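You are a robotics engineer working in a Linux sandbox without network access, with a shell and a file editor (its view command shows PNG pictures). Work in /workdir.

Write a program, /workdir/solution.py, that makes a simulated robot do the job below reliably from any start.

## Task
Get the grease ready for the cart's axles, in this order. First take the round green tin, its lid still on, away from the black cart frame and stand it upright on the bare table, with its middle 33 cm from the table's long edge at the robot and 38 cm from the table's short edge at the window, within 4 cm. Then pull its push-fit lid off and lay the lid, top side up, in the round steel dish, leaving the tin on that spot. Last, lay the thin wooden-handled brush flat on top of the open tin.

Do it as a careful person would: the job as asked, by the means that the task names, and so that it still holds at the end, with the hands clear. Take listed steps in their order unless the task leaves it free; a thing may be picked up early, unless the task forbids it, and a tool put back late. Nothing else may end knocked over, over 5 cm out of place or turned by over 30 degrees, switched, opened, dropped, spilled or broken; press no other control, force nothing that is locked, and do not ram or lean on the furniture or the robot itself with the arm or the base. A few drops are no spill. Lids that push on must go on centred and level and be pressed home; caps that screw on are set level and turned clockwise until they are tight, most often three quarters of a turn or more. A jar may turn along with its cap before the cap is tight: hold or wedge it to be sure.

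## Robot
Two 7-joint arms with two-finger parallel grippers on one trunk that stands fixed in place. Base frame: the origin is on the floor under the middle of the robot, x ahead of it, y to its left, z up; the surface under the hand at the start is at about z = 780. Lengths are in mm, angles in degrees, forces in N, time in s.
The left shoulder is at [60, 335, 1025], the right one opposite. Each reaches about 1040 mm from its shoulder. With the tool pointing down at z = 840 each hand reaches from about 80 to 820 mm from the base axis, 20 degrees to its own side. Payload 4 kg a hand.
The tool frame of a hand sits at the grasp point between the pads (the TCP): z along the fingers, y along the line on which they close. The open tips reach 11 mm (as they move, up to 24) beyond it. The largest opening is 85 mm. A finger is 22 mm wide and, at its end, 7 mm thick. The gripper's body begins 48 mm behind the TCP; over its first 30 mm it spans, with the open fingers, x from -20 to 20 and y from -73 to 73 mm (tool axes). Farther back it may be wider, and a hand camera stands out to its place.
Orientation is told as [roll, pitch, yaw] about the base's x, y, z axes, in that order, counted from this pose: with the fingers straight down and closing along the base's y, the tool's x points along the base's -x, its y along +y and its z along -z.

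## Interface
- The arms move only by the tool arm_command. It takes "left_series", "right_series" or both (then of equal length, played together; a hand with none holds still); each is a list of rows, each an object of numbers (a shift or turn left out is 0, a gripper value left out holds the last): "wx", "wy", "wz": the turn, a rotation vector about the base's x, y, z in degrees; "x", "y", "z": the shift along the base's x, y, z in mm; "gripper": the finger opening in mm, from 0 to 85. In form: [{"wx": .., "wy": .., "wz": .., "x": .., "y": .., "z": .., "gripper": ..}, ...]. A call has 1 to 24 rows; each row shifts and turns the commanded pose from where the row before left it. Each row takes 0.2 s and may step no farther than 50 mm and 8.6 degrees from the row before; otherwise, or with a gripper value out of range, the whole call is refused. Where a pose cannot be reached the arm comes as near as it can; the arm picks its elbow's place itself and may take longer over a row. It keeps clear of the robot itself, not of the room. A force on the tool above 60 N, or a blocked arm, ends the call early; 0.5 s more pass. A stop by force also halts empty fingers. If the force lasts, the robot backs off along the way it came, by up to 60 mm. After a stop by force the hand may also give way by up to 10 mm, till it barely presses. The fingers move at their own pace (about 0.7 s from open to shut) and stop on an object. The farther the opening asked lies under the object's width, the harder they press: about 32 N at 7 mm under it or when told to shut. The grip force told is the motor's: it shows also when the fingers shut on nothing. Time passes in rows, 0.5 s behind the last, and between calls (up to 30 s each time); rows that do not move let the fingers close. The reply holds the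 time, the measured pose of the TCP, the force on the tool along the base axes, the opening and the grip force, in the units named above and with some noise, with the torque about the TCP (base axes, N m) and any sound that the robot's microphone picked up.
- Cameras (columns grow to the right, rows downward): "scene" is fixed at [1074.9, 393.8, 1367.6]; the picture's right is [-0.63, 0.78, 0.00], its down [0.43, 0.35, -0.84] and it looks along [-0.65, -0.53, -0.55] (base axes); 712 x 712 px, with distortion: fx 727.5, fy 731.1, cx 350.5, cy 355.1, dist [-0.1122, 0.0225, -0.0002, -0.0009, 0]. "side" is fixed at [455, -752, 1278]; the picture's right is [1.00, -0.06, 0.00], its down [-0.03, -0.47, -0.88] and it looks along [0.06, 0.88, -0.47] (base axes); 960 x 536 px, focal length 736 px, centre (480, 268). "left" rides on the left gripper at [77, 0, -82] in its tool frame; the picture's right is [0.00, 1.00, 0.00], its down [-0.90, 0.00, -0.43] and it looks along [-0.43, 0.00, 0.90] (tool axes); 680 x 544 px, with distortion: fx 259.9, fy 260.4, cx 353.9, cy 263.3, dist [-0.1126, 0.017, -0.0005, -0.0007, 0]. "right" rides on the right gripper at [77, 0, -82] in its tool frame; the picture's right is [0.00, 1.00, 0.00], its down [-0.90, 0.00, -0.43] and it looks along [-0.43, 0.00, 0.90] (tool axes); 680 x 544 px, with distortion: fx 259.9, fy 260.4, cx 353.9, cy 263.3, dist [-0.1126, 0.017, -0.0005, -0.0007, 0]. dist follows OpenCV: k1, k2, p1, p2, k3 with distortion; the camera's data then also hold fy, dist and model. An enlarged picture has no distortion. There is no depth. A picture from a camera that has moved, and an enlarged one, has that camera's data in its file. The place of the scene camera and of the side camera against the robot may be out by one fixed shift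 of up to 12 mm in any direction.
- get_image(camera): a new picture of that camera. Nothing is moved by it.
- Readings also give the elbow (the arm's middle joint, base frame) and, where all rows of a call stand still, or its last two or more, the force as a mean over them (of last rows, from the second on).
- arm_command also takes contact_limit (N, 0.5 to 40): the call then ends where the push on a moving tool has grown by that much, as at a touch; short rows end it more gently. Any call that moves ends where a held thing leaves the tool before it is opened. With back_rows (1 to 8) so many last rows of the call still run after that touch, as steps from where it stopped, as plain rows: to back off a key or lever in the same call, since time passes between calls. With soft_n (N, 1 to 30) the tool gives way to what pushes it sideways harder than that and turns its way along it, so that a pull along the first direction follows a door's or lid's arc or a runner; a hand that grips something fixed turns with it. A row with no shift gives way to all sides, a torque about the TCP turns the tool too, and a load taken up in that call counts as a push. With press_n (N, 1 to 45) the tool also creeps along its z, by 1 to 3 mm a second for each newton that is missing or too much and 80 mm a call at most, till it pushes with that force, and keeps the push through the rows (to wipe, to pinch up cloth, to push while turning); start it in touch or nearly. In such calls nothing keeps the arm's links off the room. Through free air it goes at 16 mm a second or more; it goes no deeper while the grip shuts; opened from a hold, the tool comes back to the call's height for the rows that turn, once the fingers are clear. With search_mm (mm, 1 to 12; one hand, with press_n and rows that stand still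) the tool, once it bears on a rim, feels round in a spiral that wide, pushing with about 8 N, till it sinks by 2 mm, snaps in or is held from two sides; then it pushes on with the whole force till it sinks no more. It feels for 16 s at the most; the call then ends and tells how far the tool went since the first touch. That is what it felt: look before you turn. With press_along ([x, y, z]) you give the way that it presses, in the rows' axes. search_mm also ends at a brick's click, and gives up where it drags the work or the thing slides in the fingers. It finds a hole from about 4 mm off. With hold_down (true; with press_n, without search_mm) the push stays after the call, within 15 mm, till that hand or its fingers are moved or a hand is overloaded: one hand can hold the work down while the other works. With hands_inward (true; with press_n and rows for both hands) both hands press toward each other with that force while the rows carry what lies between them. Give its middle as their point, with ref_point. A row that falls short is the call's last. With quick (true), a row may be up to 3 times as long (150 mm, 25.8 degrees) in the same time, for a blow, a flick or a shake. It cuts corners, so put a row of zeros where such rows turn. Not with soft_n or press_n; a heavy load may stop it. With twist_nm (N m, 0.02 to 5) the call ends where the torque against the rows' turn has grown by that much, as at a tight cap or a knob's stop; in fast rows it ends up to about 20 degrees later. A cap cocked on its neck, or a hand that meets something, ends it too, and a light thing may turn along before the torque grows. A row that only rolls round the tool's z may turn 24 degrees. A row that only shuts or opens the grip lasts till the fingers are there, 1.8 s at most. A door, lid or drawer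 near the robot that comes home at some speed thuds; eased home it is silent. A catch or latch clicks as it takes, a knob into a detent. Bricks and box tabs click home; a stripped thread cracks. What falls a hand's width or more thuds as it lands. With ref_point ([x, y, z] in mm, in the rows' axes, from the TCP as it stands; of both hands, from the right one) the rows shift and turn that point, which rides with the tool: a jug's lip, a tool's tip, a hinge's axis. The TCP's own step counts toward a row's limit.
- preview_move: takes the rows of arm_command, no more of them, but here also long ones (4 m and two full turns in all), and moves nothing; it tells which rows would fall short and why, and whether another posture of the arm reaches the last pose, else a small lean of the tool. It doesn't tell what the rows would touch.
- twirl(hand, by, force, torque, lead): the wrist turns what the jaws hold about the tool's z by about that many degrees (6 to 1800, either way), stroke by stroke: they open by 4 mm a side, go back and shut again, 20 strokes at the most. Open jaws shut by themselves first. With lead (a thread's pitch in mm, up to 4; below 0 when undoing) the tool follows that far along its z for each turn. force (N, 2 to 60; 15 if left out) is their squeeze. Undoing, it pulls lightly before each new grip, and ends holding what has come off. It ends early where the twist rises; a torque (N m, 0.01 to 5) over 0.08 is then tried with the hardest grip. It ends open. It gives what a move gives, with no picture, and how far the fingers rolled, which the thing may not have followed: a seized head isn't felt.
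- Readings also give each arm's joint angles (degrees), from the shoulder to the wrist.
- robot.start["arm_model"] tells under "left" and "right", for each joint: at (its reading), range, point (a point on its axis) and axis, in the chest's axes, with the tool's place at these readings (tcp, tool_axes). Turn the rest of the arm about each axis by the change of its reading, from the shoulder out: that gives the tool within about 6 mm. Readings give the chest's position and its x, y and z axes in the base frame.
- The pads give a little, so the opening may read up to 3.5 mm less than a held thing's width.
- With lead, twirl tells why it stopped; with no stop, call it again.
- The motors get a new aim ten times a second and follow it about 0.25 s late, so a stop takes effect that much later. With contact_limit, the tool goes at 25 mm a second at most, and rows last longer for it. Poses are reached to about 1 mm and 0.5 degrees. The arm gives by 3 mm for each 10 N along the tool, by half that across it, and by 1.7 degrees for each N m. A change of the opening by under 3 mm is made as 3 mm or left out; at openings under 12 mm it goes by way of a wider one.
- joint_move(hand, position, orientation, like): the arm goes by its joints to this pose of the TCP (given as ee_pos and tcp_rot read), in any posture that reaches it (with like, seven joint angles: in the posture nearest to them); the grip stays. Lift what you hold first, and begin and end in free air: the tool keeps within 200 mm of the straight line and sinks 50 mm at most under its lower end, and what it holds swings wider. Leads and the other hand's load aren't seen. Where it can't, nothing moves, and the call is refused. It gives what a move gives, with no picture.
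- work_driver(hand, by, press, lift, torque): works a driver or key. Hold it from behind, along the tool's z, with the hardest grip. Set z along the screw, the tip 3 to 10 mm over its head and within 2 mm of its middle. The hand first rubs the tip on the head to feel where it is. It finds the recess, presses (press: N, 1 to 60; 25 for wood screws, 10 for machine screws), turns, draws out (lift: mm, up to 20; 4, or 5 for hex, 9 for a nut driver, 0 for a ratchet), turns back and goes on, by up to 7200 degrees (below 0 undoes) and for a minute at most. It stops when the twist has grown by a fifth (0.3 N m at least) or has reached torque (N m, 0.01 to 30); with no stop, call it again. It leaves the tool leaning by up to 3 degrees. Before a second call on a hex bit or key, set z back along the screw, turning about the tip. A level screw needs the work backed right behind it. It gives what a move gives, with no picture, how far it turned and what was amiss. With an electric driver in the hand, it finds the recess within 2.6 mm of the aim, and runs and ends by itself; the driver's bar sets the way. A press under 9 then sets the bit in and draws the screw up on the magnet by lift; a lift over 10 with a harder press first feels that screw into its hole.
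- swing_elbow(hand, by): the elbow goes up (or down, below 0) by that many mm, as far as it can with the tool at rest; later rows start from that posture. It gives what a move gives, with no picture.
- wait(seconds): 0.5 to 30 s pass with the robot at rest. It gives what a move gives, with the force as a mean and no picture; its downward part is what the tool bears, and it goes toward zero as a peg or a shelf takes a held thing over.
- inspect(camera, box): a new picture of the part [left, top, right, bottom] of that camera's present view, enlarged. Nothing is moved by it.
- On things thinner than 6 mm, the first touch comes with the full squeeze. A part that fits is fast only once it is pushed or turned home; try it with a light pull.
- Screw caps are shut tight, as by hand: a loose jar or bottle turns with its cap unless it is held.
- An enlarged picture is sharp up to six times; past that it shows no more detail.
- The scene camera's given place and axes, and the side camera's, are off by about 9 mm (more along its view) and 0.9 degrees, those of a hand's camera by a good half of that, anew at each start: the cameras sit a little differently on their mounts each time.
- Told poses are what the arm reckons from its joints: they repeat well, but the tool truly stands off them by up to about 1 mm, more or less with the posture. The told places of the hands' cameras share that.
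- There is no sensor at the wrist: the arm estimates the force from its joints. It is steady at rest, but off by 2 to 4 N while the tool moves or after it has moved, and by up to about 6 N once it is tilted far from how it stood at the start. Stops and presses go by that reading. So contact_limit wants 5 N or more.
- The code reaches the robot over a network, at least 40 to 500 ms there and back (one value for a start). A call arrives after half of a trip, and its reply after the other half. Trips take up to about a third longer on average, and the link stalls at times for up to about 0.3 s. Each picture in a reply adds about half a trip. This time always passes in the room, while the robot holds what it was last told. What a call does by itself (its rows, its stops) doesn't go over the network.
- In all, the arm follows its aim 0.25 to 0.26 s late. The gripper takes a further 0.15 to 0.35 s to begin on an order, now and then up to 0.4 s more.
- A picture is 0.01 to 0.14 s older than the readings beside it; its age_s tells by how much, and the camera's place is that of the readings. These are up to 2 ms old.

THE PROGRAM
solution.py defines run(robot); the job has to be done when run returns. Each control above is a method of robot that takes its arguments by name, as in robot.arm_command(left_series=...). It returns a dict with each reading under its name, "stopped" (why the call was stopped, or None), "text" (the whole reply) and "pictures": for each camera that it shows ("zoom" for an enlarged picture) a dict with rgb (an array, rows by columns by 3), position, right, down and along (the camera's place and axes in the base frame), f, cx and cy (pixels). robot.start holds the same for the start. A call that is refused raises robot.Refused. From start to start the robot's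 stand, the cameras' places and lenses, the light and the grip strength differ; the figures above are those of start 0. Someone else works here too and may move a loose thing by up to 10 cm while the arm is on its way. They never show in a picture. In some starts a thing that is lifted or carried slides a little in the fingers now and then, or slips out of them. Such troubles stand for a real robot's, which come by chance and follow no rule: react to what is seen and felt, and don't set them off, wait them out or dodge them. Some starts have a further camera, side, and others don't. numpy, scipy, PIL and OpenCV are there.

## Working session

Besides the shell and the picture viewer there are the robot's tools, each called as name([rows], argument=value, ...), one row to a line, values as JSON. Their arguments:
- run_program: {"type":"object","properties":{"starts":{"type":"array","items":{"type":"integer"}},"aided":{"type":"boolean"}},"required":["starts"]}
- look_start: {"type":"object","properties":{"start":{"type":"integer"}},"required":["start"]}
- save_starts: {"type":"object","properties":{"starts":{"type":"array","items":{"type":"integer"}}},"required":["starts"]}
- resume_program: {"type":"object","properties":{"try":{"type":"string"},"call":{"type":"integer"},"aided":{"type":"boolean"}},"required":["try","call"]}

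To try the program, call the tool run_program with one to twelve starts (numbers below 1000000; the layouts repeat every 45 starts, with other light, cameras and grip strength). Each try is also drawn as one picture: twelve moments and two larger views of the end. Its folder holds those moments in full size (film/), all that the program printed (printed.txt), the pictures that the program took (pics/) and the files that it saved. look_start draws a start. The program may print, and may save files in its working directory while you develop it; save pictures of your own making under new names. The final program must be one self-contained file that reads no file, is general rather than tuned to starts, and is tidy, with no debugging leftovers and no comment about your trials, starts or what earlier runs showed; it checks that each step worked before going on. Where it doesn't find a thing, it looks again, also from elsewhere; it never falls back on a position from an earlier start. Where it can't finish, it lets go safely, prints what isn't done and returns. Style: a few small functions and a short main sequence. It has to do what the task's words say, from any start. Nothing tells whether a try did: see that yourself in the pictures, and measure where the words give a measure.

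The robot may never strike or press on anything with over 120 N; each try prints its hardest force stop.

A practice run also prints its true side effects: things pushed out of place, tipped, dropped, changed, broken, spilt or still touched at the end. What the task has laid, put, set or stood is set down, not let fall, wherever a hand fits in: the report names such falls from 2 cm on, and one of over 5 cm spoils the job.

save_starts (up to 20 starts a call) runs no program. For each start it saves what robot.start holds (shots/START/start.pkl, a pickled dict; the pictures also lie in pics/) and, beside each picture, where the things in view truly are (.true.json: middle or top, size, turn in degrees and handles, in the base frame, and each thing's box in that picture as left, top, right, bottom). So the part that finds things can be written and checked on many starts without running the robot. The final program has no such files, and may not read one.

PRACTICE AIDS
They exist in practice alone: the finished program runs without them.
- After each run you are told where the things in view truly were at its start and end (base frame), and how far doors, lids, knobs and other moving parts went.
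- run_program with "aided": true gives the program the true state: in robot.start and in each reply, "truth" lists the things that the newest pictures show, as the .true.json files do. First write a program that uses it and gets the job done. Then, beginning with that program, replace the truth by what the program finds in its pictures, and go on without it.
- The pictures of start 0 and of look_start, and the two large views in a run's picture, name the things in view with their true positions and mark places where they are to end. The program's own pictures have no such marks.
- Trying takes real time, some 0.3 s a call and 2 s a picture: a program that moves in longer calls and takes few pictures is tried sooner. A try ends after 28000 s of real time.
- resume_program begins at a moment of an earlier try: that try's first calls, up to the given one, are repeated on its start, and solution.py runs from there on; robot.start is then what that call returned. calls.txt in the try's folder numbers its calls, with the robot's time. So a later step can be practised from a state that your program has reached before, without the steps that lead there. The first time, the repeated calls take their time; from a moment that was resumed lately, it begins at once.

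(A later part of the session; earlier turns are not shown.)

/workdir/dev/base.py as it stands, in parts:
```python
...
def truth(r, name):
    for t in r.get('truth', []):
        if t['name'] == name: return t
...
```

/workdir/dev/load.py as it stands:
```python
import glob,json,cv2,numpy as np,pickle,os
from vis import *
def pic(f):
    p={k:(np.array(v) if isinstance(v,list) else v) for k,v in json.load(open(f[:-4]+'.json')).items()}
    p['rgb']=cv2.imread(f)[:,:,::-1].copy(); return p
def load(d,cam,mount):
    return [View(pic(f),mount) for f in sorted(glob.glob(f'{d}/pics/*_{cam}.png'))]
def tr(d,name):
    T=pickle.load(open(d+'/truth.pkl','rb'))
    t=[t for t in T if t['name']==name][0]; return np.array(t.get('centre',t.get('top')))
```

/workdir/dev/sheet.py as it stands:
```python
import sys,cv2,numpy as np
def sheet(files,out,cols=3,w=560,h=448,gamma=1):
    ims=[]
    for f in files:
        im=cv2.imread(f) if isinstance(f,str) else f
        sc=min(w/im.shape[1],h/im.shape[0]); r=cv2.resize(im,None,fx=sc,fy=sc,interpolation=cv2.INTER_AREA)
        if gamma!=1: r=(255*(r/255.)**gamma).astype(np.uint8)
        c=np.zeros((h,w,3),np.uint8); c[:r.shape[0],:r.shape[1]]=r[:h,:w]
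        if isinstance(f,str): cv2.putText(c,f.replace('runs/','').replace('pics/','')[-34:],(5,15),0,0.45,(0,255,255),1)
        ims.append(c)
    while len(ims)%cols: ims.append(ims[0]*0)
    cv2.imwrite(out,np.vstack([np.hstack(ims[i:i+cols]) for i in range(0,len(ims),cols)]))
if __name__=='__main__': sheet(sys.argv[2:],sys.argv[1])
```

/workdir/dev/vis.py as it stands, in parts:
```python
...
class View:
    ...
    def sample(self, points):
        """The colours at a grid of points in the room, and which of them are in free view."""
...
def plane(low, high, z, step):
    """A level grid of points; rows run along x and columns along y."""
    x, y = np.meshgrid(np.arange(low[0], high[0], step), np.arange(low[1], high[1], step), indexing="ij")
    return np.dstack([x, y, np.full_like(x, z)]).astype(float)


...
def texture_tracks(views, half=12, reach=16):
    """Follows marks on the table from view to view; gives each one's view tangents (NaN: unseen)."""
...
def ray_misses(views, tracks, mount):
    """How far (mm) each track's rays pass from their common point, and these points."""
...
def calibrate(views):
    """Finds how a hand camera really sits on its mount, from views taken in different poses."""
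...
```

View /workdir/t1.png

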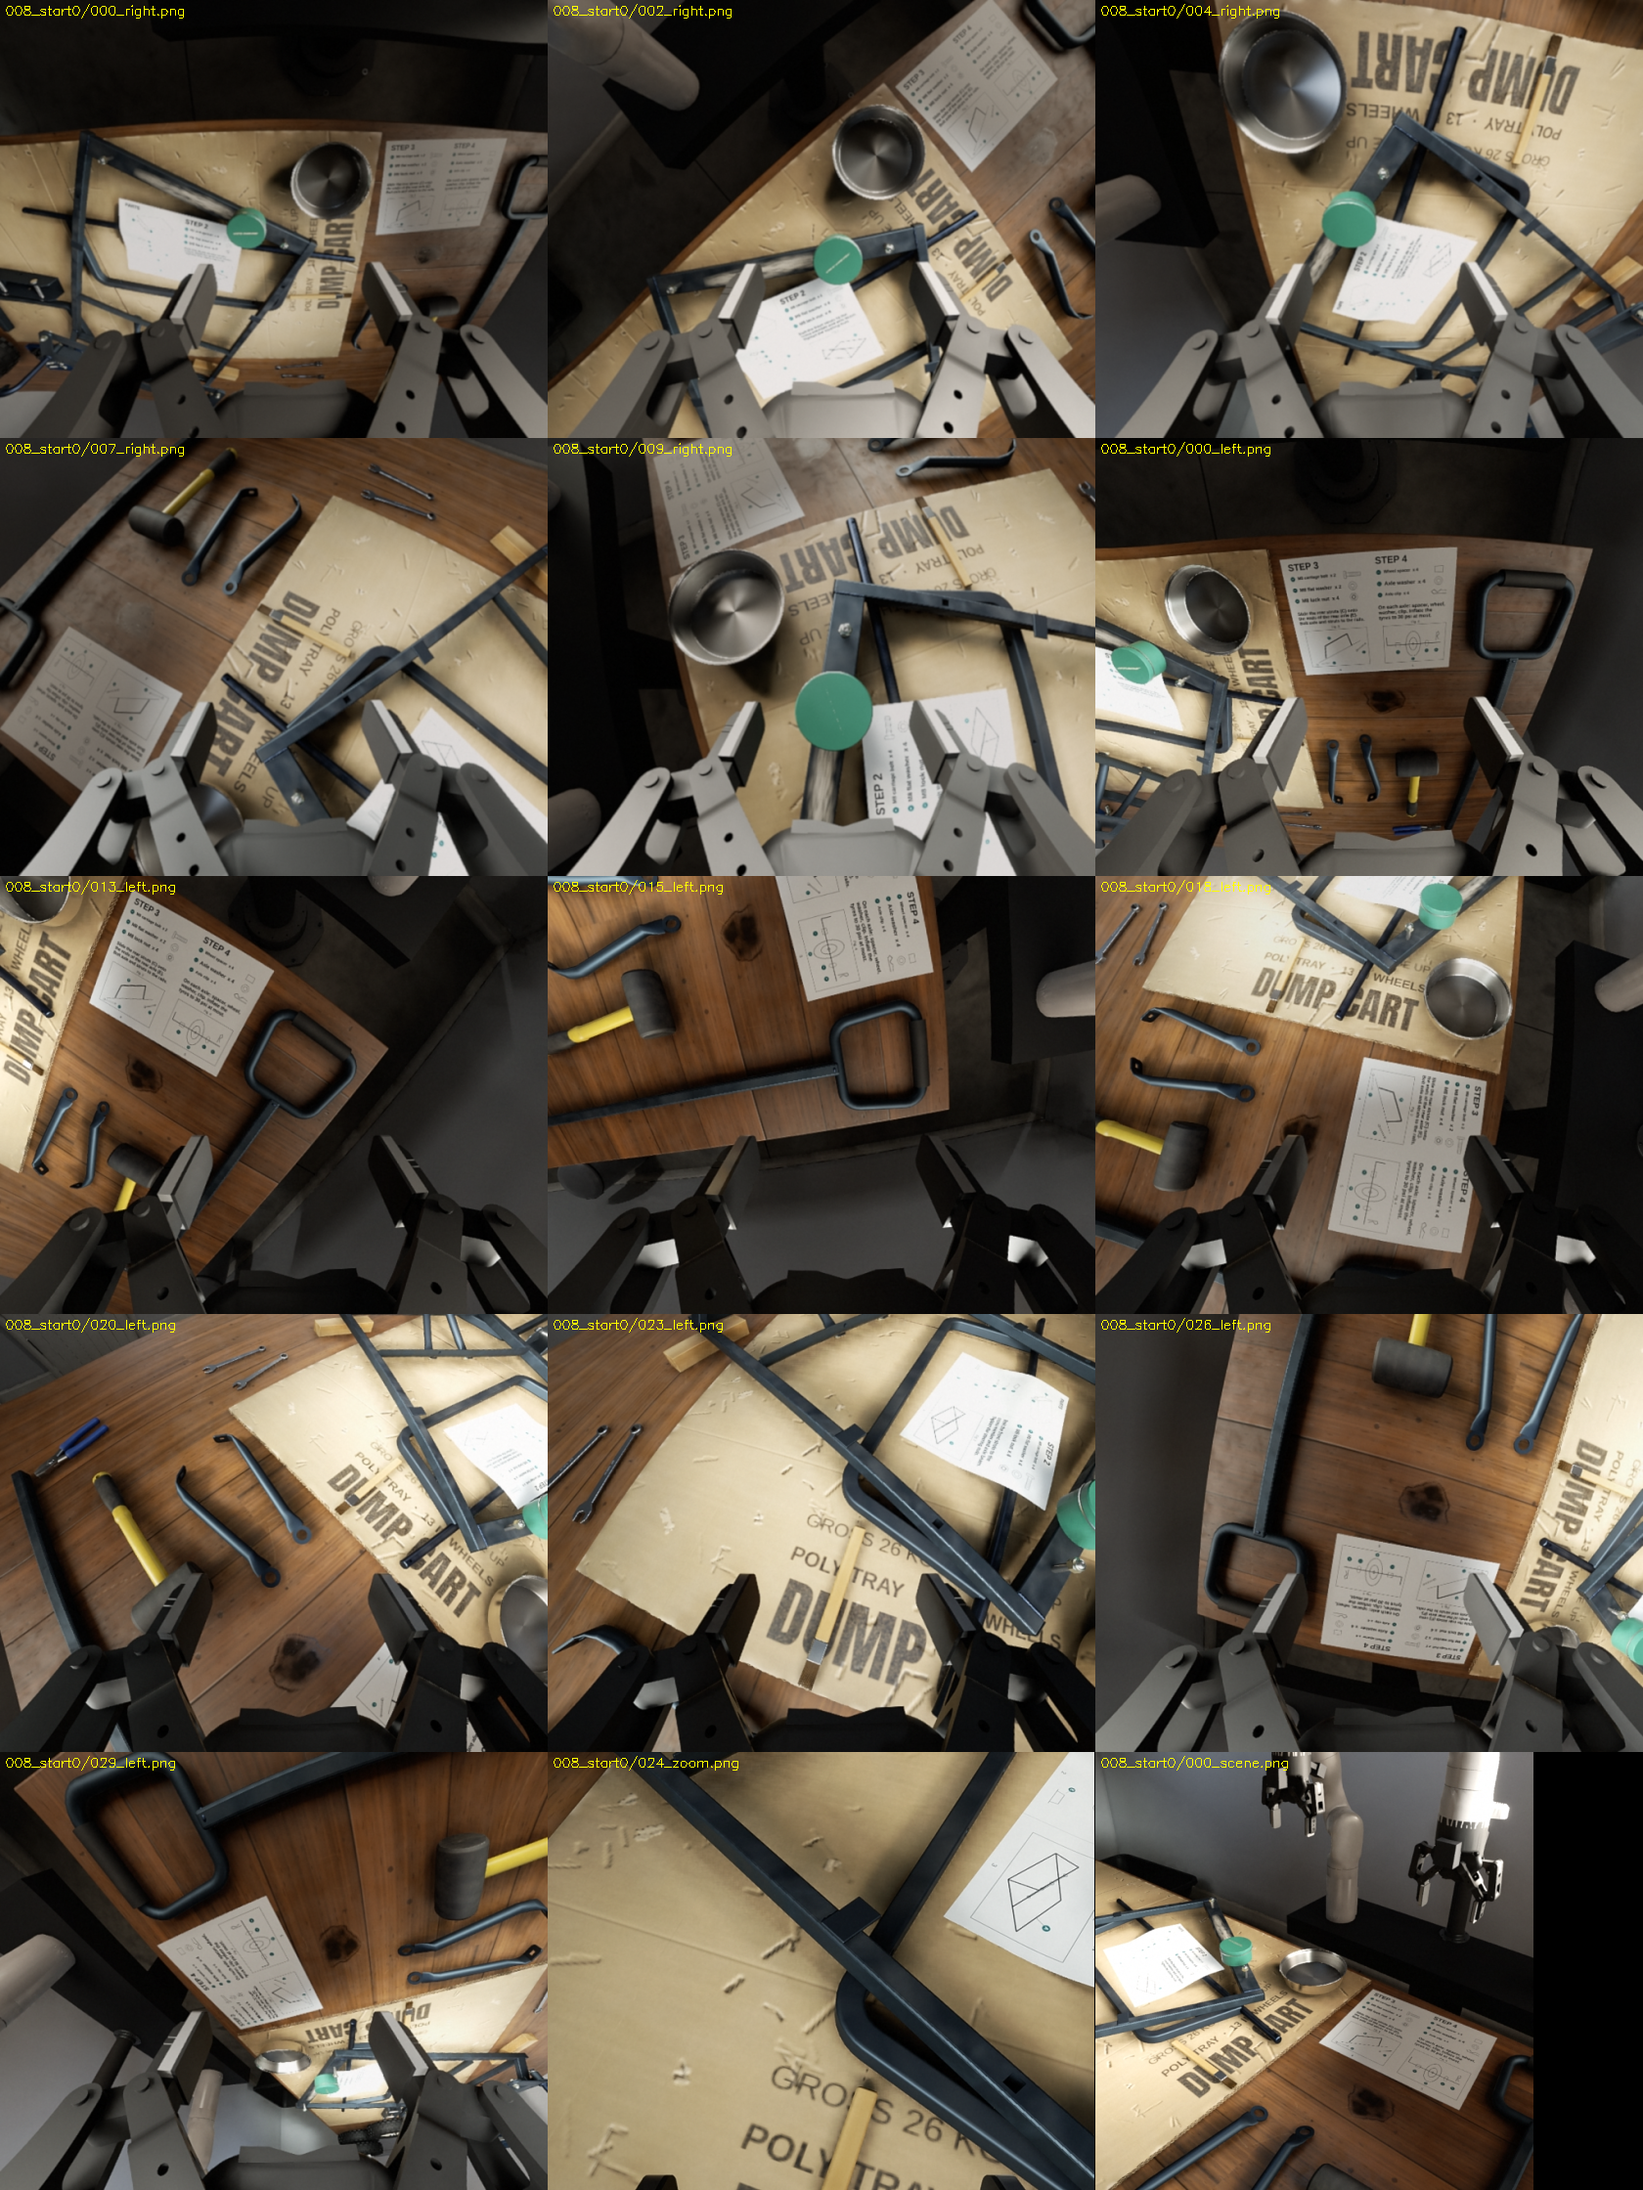

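```bash
cd /workdir; cat > dev/t_cal2.py <<'E'
import time
from load import *
np.set_printoptions(precision=2,suppress=True,linewidth=160)
M=pickle.load(open('dev/mounts.pkl','rb'))
for d,cam in [('runs/008_start10','left'),('runs/008_start12','left'),('runs/008_start12','right'),('runs/008_start2','right')]:
    m=M[d,cam].copy(); V=load(d,cam,m)
    for it in range(3):
        T=texture_tracks(V); e,P=ray_misses(V,T,m); e=np.linalg.norm(e,axis=2); seen=np.isfinite(T[...,0])
        print(d[-8:],cam,m,len(T),'miss',np.array([np.median(e[seen[:,k],k]) for k in range(len(V))]))
        calibrate(V)
    print([ (v.picture['f'],v.picture['age_s']) for v in V])
E
python3 dev/t_cal2.py; cat runs/008_start10/printed.txt | cut -c1-260
```

```text
_start10 left [-0.04 -0.3   0.08  9.14 -1.32  4.68] 625 miss [0.39 1.48 1.7  0.68 1.14 0.89 1.27 0.83]
_start10 left [-0.07 -0.28  0.07  9.22 -1.15  4.69] 628 miss [0.39 1.45 1.73 0.69 1.12 0.89 1.29 0.83]
_start10 left [-0.06 -0.27  0.07  9.29 -1.19  4.68] 625 miss [0.37 1.43 1.71 0.69 1.12 0.92 1.35 0.8 ]
[(259.9, 0.126), (259.9, 0.112), (259.9, 0.116), (259.9, 0.134), (259.9, 0.128), (259.9, 0.122), (259.9, 0.138), (259.9, 0.13)]
_start12 left [ -0.06  -0.11  -0.11  -2.17  -1.48 -10.32] 556 miss [0.3  0.65 0.53 0.52 0.3  0.38 0.39 0.28]
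_start12 left [ -0.05  -0.11  -0.11  -2.18  -1.51 -10.32] 553 miss [0.3  0.65 0.52 0.52 0.3  0.35 0.39 0.28]
_start12 left [ -0.05  -0.1   -0.11  -2.17  -1.49 -10.32] 556 miss [0.29 0.65 0.53 0.52 0.3  0.36 0.38 0.27]
[(259.9, 0.087), (259.9, 0.095), (259.9, 0.083), (259.9, 0.104), (259.9, 0.102), (259.9, 0.099), (259.9, 0.108), (259.9, 0.09)]
_start12 right [ 0.04 -0.42  0.46  1.08  1.54 11.93] 159 miss [0.46 0.56 0.29 0.33 0.58]
_start12 right [ 0.05 -0.39  0.47  1.27  1.5  11.77] 158 miss [0.42 0.53 0.34 0.32 0.57]
_start12 right [ 0.04 -0.4   0.48  1.19  1.61 11.8 ] 158 miss [0.43 0.53 0.35 0.31 0.57]
[(259.9, 0.093), (259.9, 0.09), (259.9, 0.112), (259.9, 0.111), (259.9, 0.089)]
8_start2 right [  0.37   0.05  -0.06   2.    -2.98 -20.27] 129 miss [0.49 0.37 0.21 0.22 0.3 ]
8_start2 right [  0.36   0.04  -0.06   1.93  -2.87 -20.23] 133 miss [0.41 0.39 0.2  0.21 0.3 ]
8_start2 right [  0.36   0.05  -0.06   1.89  -2.84 -20.31] 133 miss [0.38 0.35 0.2  0.23 0.29]
[(259.9, 0.017), (259.9, 0.031), (259.9, 0.023), (259.9, 0.037), (259.9, 0.035)]
right t 1.8 [479.9, -260.1, 1060.1] [-0.1 -0.1  0.1] [-0.1, 20.0, -40.1] F [0.3, 1.2, 0.0] w 85.3 0.1 J [-32, 41, -67, 70, 19, 98, 110]  
right t 3.9 [559.7, -220.2, 1019.7] [-0.3 -0.2 -0.3] [-0.2, -5.1, -85.0] F [0.3, 2.3, -0.4] w 85.3 0.0 J [-8, 37, -45, 70, 30, 85, 60]  
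right t 6.9 [640.0, -159.9, 1000.2] [0.  0.1 0.2] [0.1, 39.9, -150.0] F [1.9, -0.9, 1.3] w 85.3 0.0 J [-15, 26, -34, 102, 9, 18, 10]  
right t 8.8 [523.6, -288.7, 950.0] [0.6 0.3 1. ] [0.4, 35.1, -109.7] F [1.4, 1.1, 0.1] w 85.3 0.0 J [-60, 47, -72, 103, 15, 45, 62]  
   T grease tin [523.0, -289.0, 844.0] 90.0 0 [826.0, 862.0]
   T grease tin lid [523.0, -289.0, 859.0] 90.0 0 [854.0, 863.0]
right t 10.3 [560.0, -329.8, 1040.6] [0.  0.2 0.6] [0.1, 35.0, -109.8] F [1.5, 0.4, 2.1] w 85.3 0.0 J [-59, 45, -74, 85, 12, 64, 64]  
left t 12.4 [469.7, 380.1, 1080.0] [-0.3  0.1  0. ] [-0.2, 10.4, 34.9] F [-0.7, 1.7, -1.7] w 85.3 0.1 J [-17, 21, -10, 75, -1, 93, 152]  
left t 14.3 [540.9, 399.3, 1060.2] [ 0.9 -0.7  0.2] [0.0, 10.0, 80.0] F [-0.7, 0.9, -1.2] w 85.3 0.0 J [-14, 27, 0, 69, -9, 88, 115]  
left t 16.7 [519.6, 119.0, 1020.2] [-0.4 -1.   0.2] [0.1, 34.9, 105.1] F [-2.2, 1.2, -1.7] w 85.3 0.0 J [-1, 20, -9, 99, -37, 54, 88]  
left t 18.6 [720.1, 119.2, 1000.6] [ 0.1 -0.8  0.6] [0.1, 45.0, 139.9] F [-3.2, 1.3, -2.6] w 85.3 0.0 J [6, 33, -3, 88, -49, 28, 70]  
left t 20.7 [770.3, -119.5, 913.0] [ 0.3 -0.5  1. ] [-0.2, 45.1, 109.6] F [-1.3, 0.7, -3.3] w 85.3 0.2 J [20, 64, -5, 41, -39, 50, 69]  
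   T grease brush [770.0, -119.0, 792.0] 90.0 0 [788.0, 795.0]
left t 24.1 [599.1, 219.7, 1020.7] [-0.9 -0.3  0.7] [0.3, 14.9, -164.9] F [-2.7, 1.7, -2.9] w 85.3 0.0 J [45, 30, 49, 82, -20, 63, -12]  
left t 26.5 [599.3, 300.1, 1020.2] [-0.7  0.1  0.2] [0.1, -15.2, -110.3] F [-0.2, -0.6, -0.5] w 85.3 0.1 J [17, 43, 50, 61, -42, 99, -46]  
```

```bash
cd /workdir; cat > dev/v_brush.py <<'E'
from load import *
from sheet import sheet
M=pickle.load(open('dev/mounts.pkl','rb'))
ims=[]
for d in sorted(glob.glob('runs/008_*')):
    b=tr(d,'grease brush')
    VL=load(d,'left',M[d,'left']); VR=load(d,'right',M[d,'right'])
    row=[]
    for v in (VL[5],VR[3],VL[3]):
        c,f=v.sample(plane(b[:2]-(45,110),b[:2]+(45,110),795,0.8))
        c=c*(0.4+0.6*f[...,None])
        row.append(c[...,::-1].astype(np.uint8))
        if v is VL[5]:
            s=np.log((c[...,0]+8)/(c[...,2]+8)); s=np.clip((s-np.median(s))*300+128,0,255).astype(np.uint8)
            row.append(np.dstack([s]*3))
    ims.append(np.hstack(row))
cv2.imwrite('t1.png',np.vstack(ims))
E
python3 dev/v_brush.py; for d in runs/008_*; do echo $d $(grep -h " T " $d/printed.txt | cut -c5-50 | tr '\n' ' '); done
```

```text
runs/008_start0 grease tin [523.0, -289.0, 844.0] 90.0 0 [826 grease tin lid [523.0, -289.0, 859.0] 90.0 0 grease brush [770.0, -119.0, 792.0] 90.0 0 [7
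runs/008_start1 grease tin [473.0, -240.0, 844.0] 90.0 0 [826 grease tin lid [473.0, -240.0, 859.0] 90.0 0 grease brush [720.0, -69.0, 792.0] 90.0 0 [78
runs/008_start10 grease tin [523.0, -289.0, 844.0] 90.0 0 [826 grease tin lid [523.0, -289.0, 859.0] 90.0 0 grease brush [770.0, -119.0, 792.0] 90.0 0 [7
runs/008_start12 grease tin [522.0, -190.0, 844.0] 90.0 0 [826 grease tin lid [522.0, -190.0, 859.0] 90.0 0 grease brush [770.0, -20.0, 792.0] 90.0 0 [78
runs/008_start14 grease tin [523.0, -239.0, 844.0] 90.0 0 [826 grease tin lid [523.0, -239.0, 859.0] 90.0 0 grease brush [770.0, -69.0, 792.0] 90.0 0 [78
runs/008_start15 grease tin [523.0, -289.0, 844.0] 90.0 0 [826 grease tin lid [523.0, -289.0, 859.0] 90.0 0 grease brush [770.0, -119.0, 792.0] 90.0 0 [7
runs/008_start16 grease tin [473.0, -240.0, 844.0] 90.0 0 [826 grease tin lid [473.0, -240.0, 859.0] 90.0 0 grease brush [720.0, -69.0, 792.0] 90.0 0 [78
runs/008_start2 grease tin [522.0, -190.0, 844.0] 90.0 0 [826 grease tin lid [522.0, -190.0, 859.0] 90.0 0 grease brush [770.0, -20.0, 792.0] 90.0 0 [78
runs/008_start3 grease tin [573.0, -239.0, 844.0] 90.0 0 [826 grease tin lid [573.0, -239.0, 859.0] 90.0 0 grease brush [820.0, -69.0, 792.0] 90.0 0 [78
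runs/008_start4 grease tin [522.0, -240.0, 844.0] 90.0 0 [826 grease tin lid [522.0, -240.0, 859.0] 90.0 0 grease brush [770.0, -70.0, 792.0] 90.0 0 [78
runs/008_start7 grease tin [522.0, -190.0, 844.0] 90.0 0 [826 grease tin lid [522.0, -190.0, 859.0] 90.0 0 grease brush [770.0, -20.0, 792.0] 90.0 0 [78
runs/008_start8 grease tin [573.0, -239.0, 844.0] 90.0 0 [826 grease tin lid [573.0, -239.0, 859.0] 90.0 0 grease brush [820.0, -69.0, 792.0] 90.0 0 [78
```

View /workdir/t1.png

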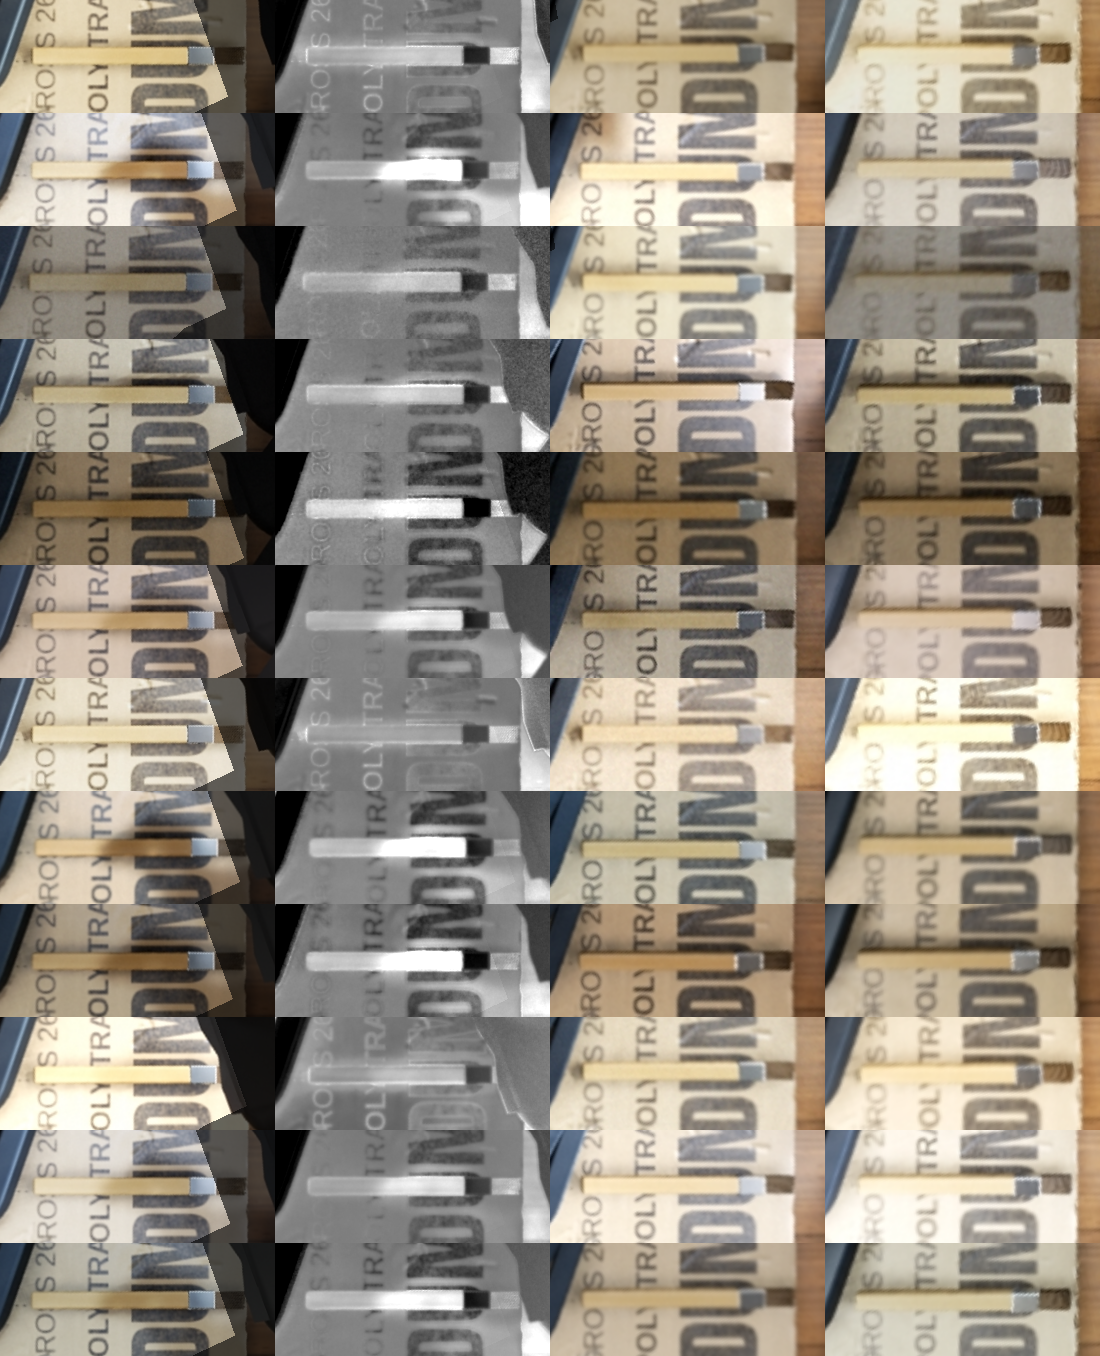

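```bash
cd /workdir; cat > dev/v_tin.py <<'E'
from load import *
M=pickle.load(open('dev/mounts.pkl','rb'))
ims=[]
for d in sorted(glob.glob('runs/008_*')):
    b=tr(d,'grease tin lid'); e=tr(d,'steel parts dish') if 0 else b+np.array([-83,159,0])
    VL=load(d,'left',M[d,'left']); VR=load(d,'right',M[d,'right'])
    row=[]
    for v in (VR[4],VR[1],VR[2]):
        c,f=v.sample(plane(b[:2]-60,b[:2]+60,862,1.0)[:120,:120])
        row.append(c[...,::-1].astype(np.uint8))
        s=np.log((c[...,1]+8)/np.maximum(c[...,0]+8,0.9*c[...,2]+8)); s=np.clip(s*250+64,0,255).astype(np.uint8)
        row.append(np.dstack([s]*3))
    for v in (VR[0],VR[1],VR[2],VR[4],VL[0],VL[3]):
        c,f=v.sample(plane(e[:2]-96,e[:2]+96,830,1.6)[:120,:120]); c=c*(0.4+0.6*f[...,None])
        row.append(c[...,::-1].astype(np.uint8))
    ims.append(np.hstack(row))
cv2.imwrite('t1.png',np.vstack(ims))
print([ (t['name']) for t in pickle.load(open(d+'/truth.pkl','rb'))])
E
python3 dev/v_tin.py
```

```text
['grease tin', 'assembly table right end', 'grease brush', 'grease tin lid', 'lock nut', 'steel parts dish', 'lock nut', 'wheel fitting sheet']
```

View /workdir/t1.png

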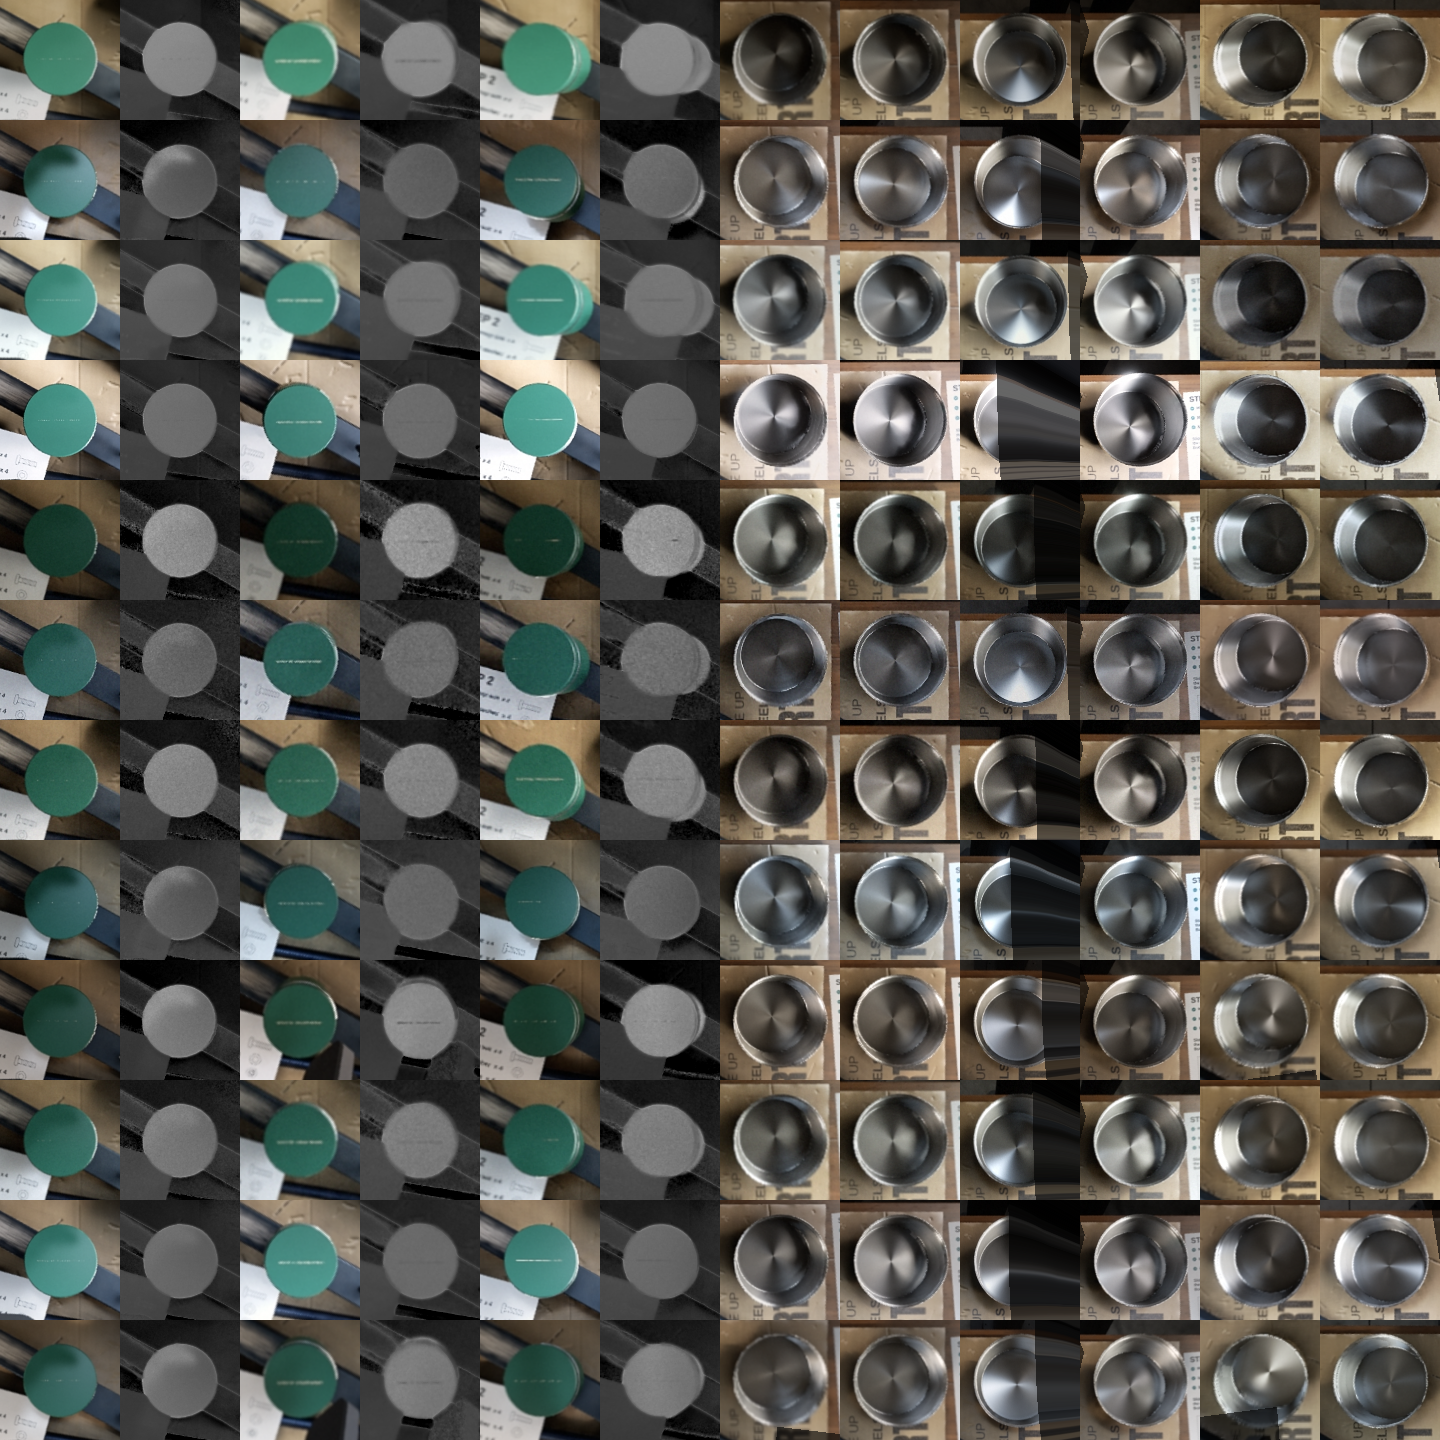

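```bash
cd /workdir; cat > dev/v_edge.py <<'E'
from load import *
M=pickle.load(open('dev/mounts.pkl','rb'))
ims=[]
for d in sorted(glob.glob('runs/008_*')):
    VL=load(d,'left',M[d,'left'])
    row=[]
    for v in (VL[1],VL[2]):
        c,f=v.sample(plane((130,100),(770,760),780,3.2)[:200,:200]); c=c*(0.4+0.6*f[...,None])
        row.append((255*(c[...,::-1]/255)**0.6).astype(np.uint8))
        s=np.log((c[...,0]+8)/(c[...,2]+8)); s=np.clip(s*200+64,0,255).astype(np.uint8)
        row.append(np.dstack([s]*3))
    ims.append(np.hstack(row))
cv2.imwrite('t1.png',np.vstack([np.hstack(ims[i:i+2]) for i in range(0,12,2)]))
E
python3 dev/v_edge.py
```

```text
(no output)
```

View /workdir/t1.png

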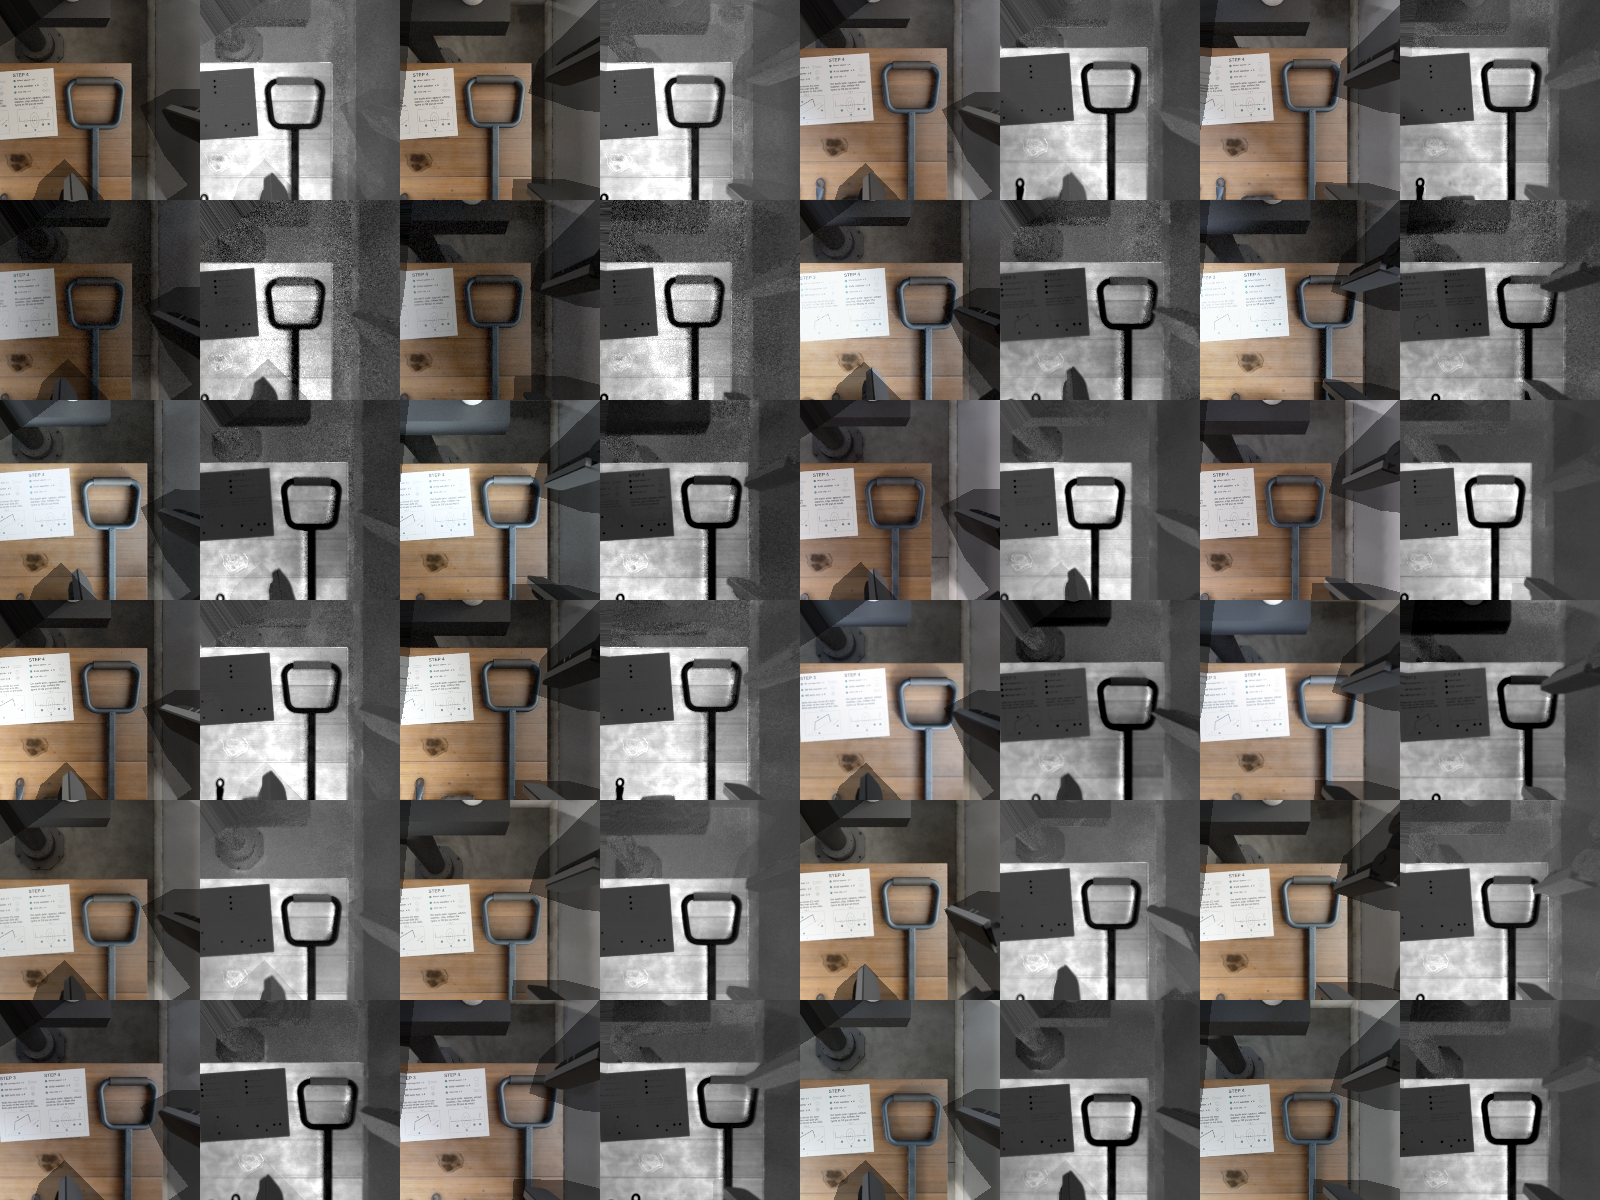

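```bash
cd /workdir; ls runs/007_start0/pics/*.png | tr '\n' ' '; python3 - <<'E'
import sys; sys.path.insert(0,'dev')
from sheet import sheet
import glob
f=[x for x in sorted(glob.glob('runs/007_start0/pics/*.png')) if ('left' in x or 'right' in x) and '000' not in x[-14:]]
sheet(f[-9:],'t1.png',3,520,416,0.8)
E
```

```text
runs/007_start0/pics/000_left.png runs/007_start0/pics/000_right.png runs/007_start0/pics/000_scene.png runs/007_start0/pics/000_side.png runs/007_start0/pics/016_right.png runs/007_start0/pics/024_right.png runs/007_start0/pics/027_left.png runs/007_start0/pics/030_scene.png runs/007_start0/pics/031_side.png runs/007_start0/pics/042_left.png runs/007_start0/pics/043_right.png runs/007_start0/pics/044_scene.png runs/007_start0/pics/047_right.png runs/007_start0/pics/052_left.png runs/007_start0/pics/055_left.png runs/007_start0/pics/058_left.png runs/007_start0/pics/061_left.png runs/007_start0/pics/063_left.png 
```

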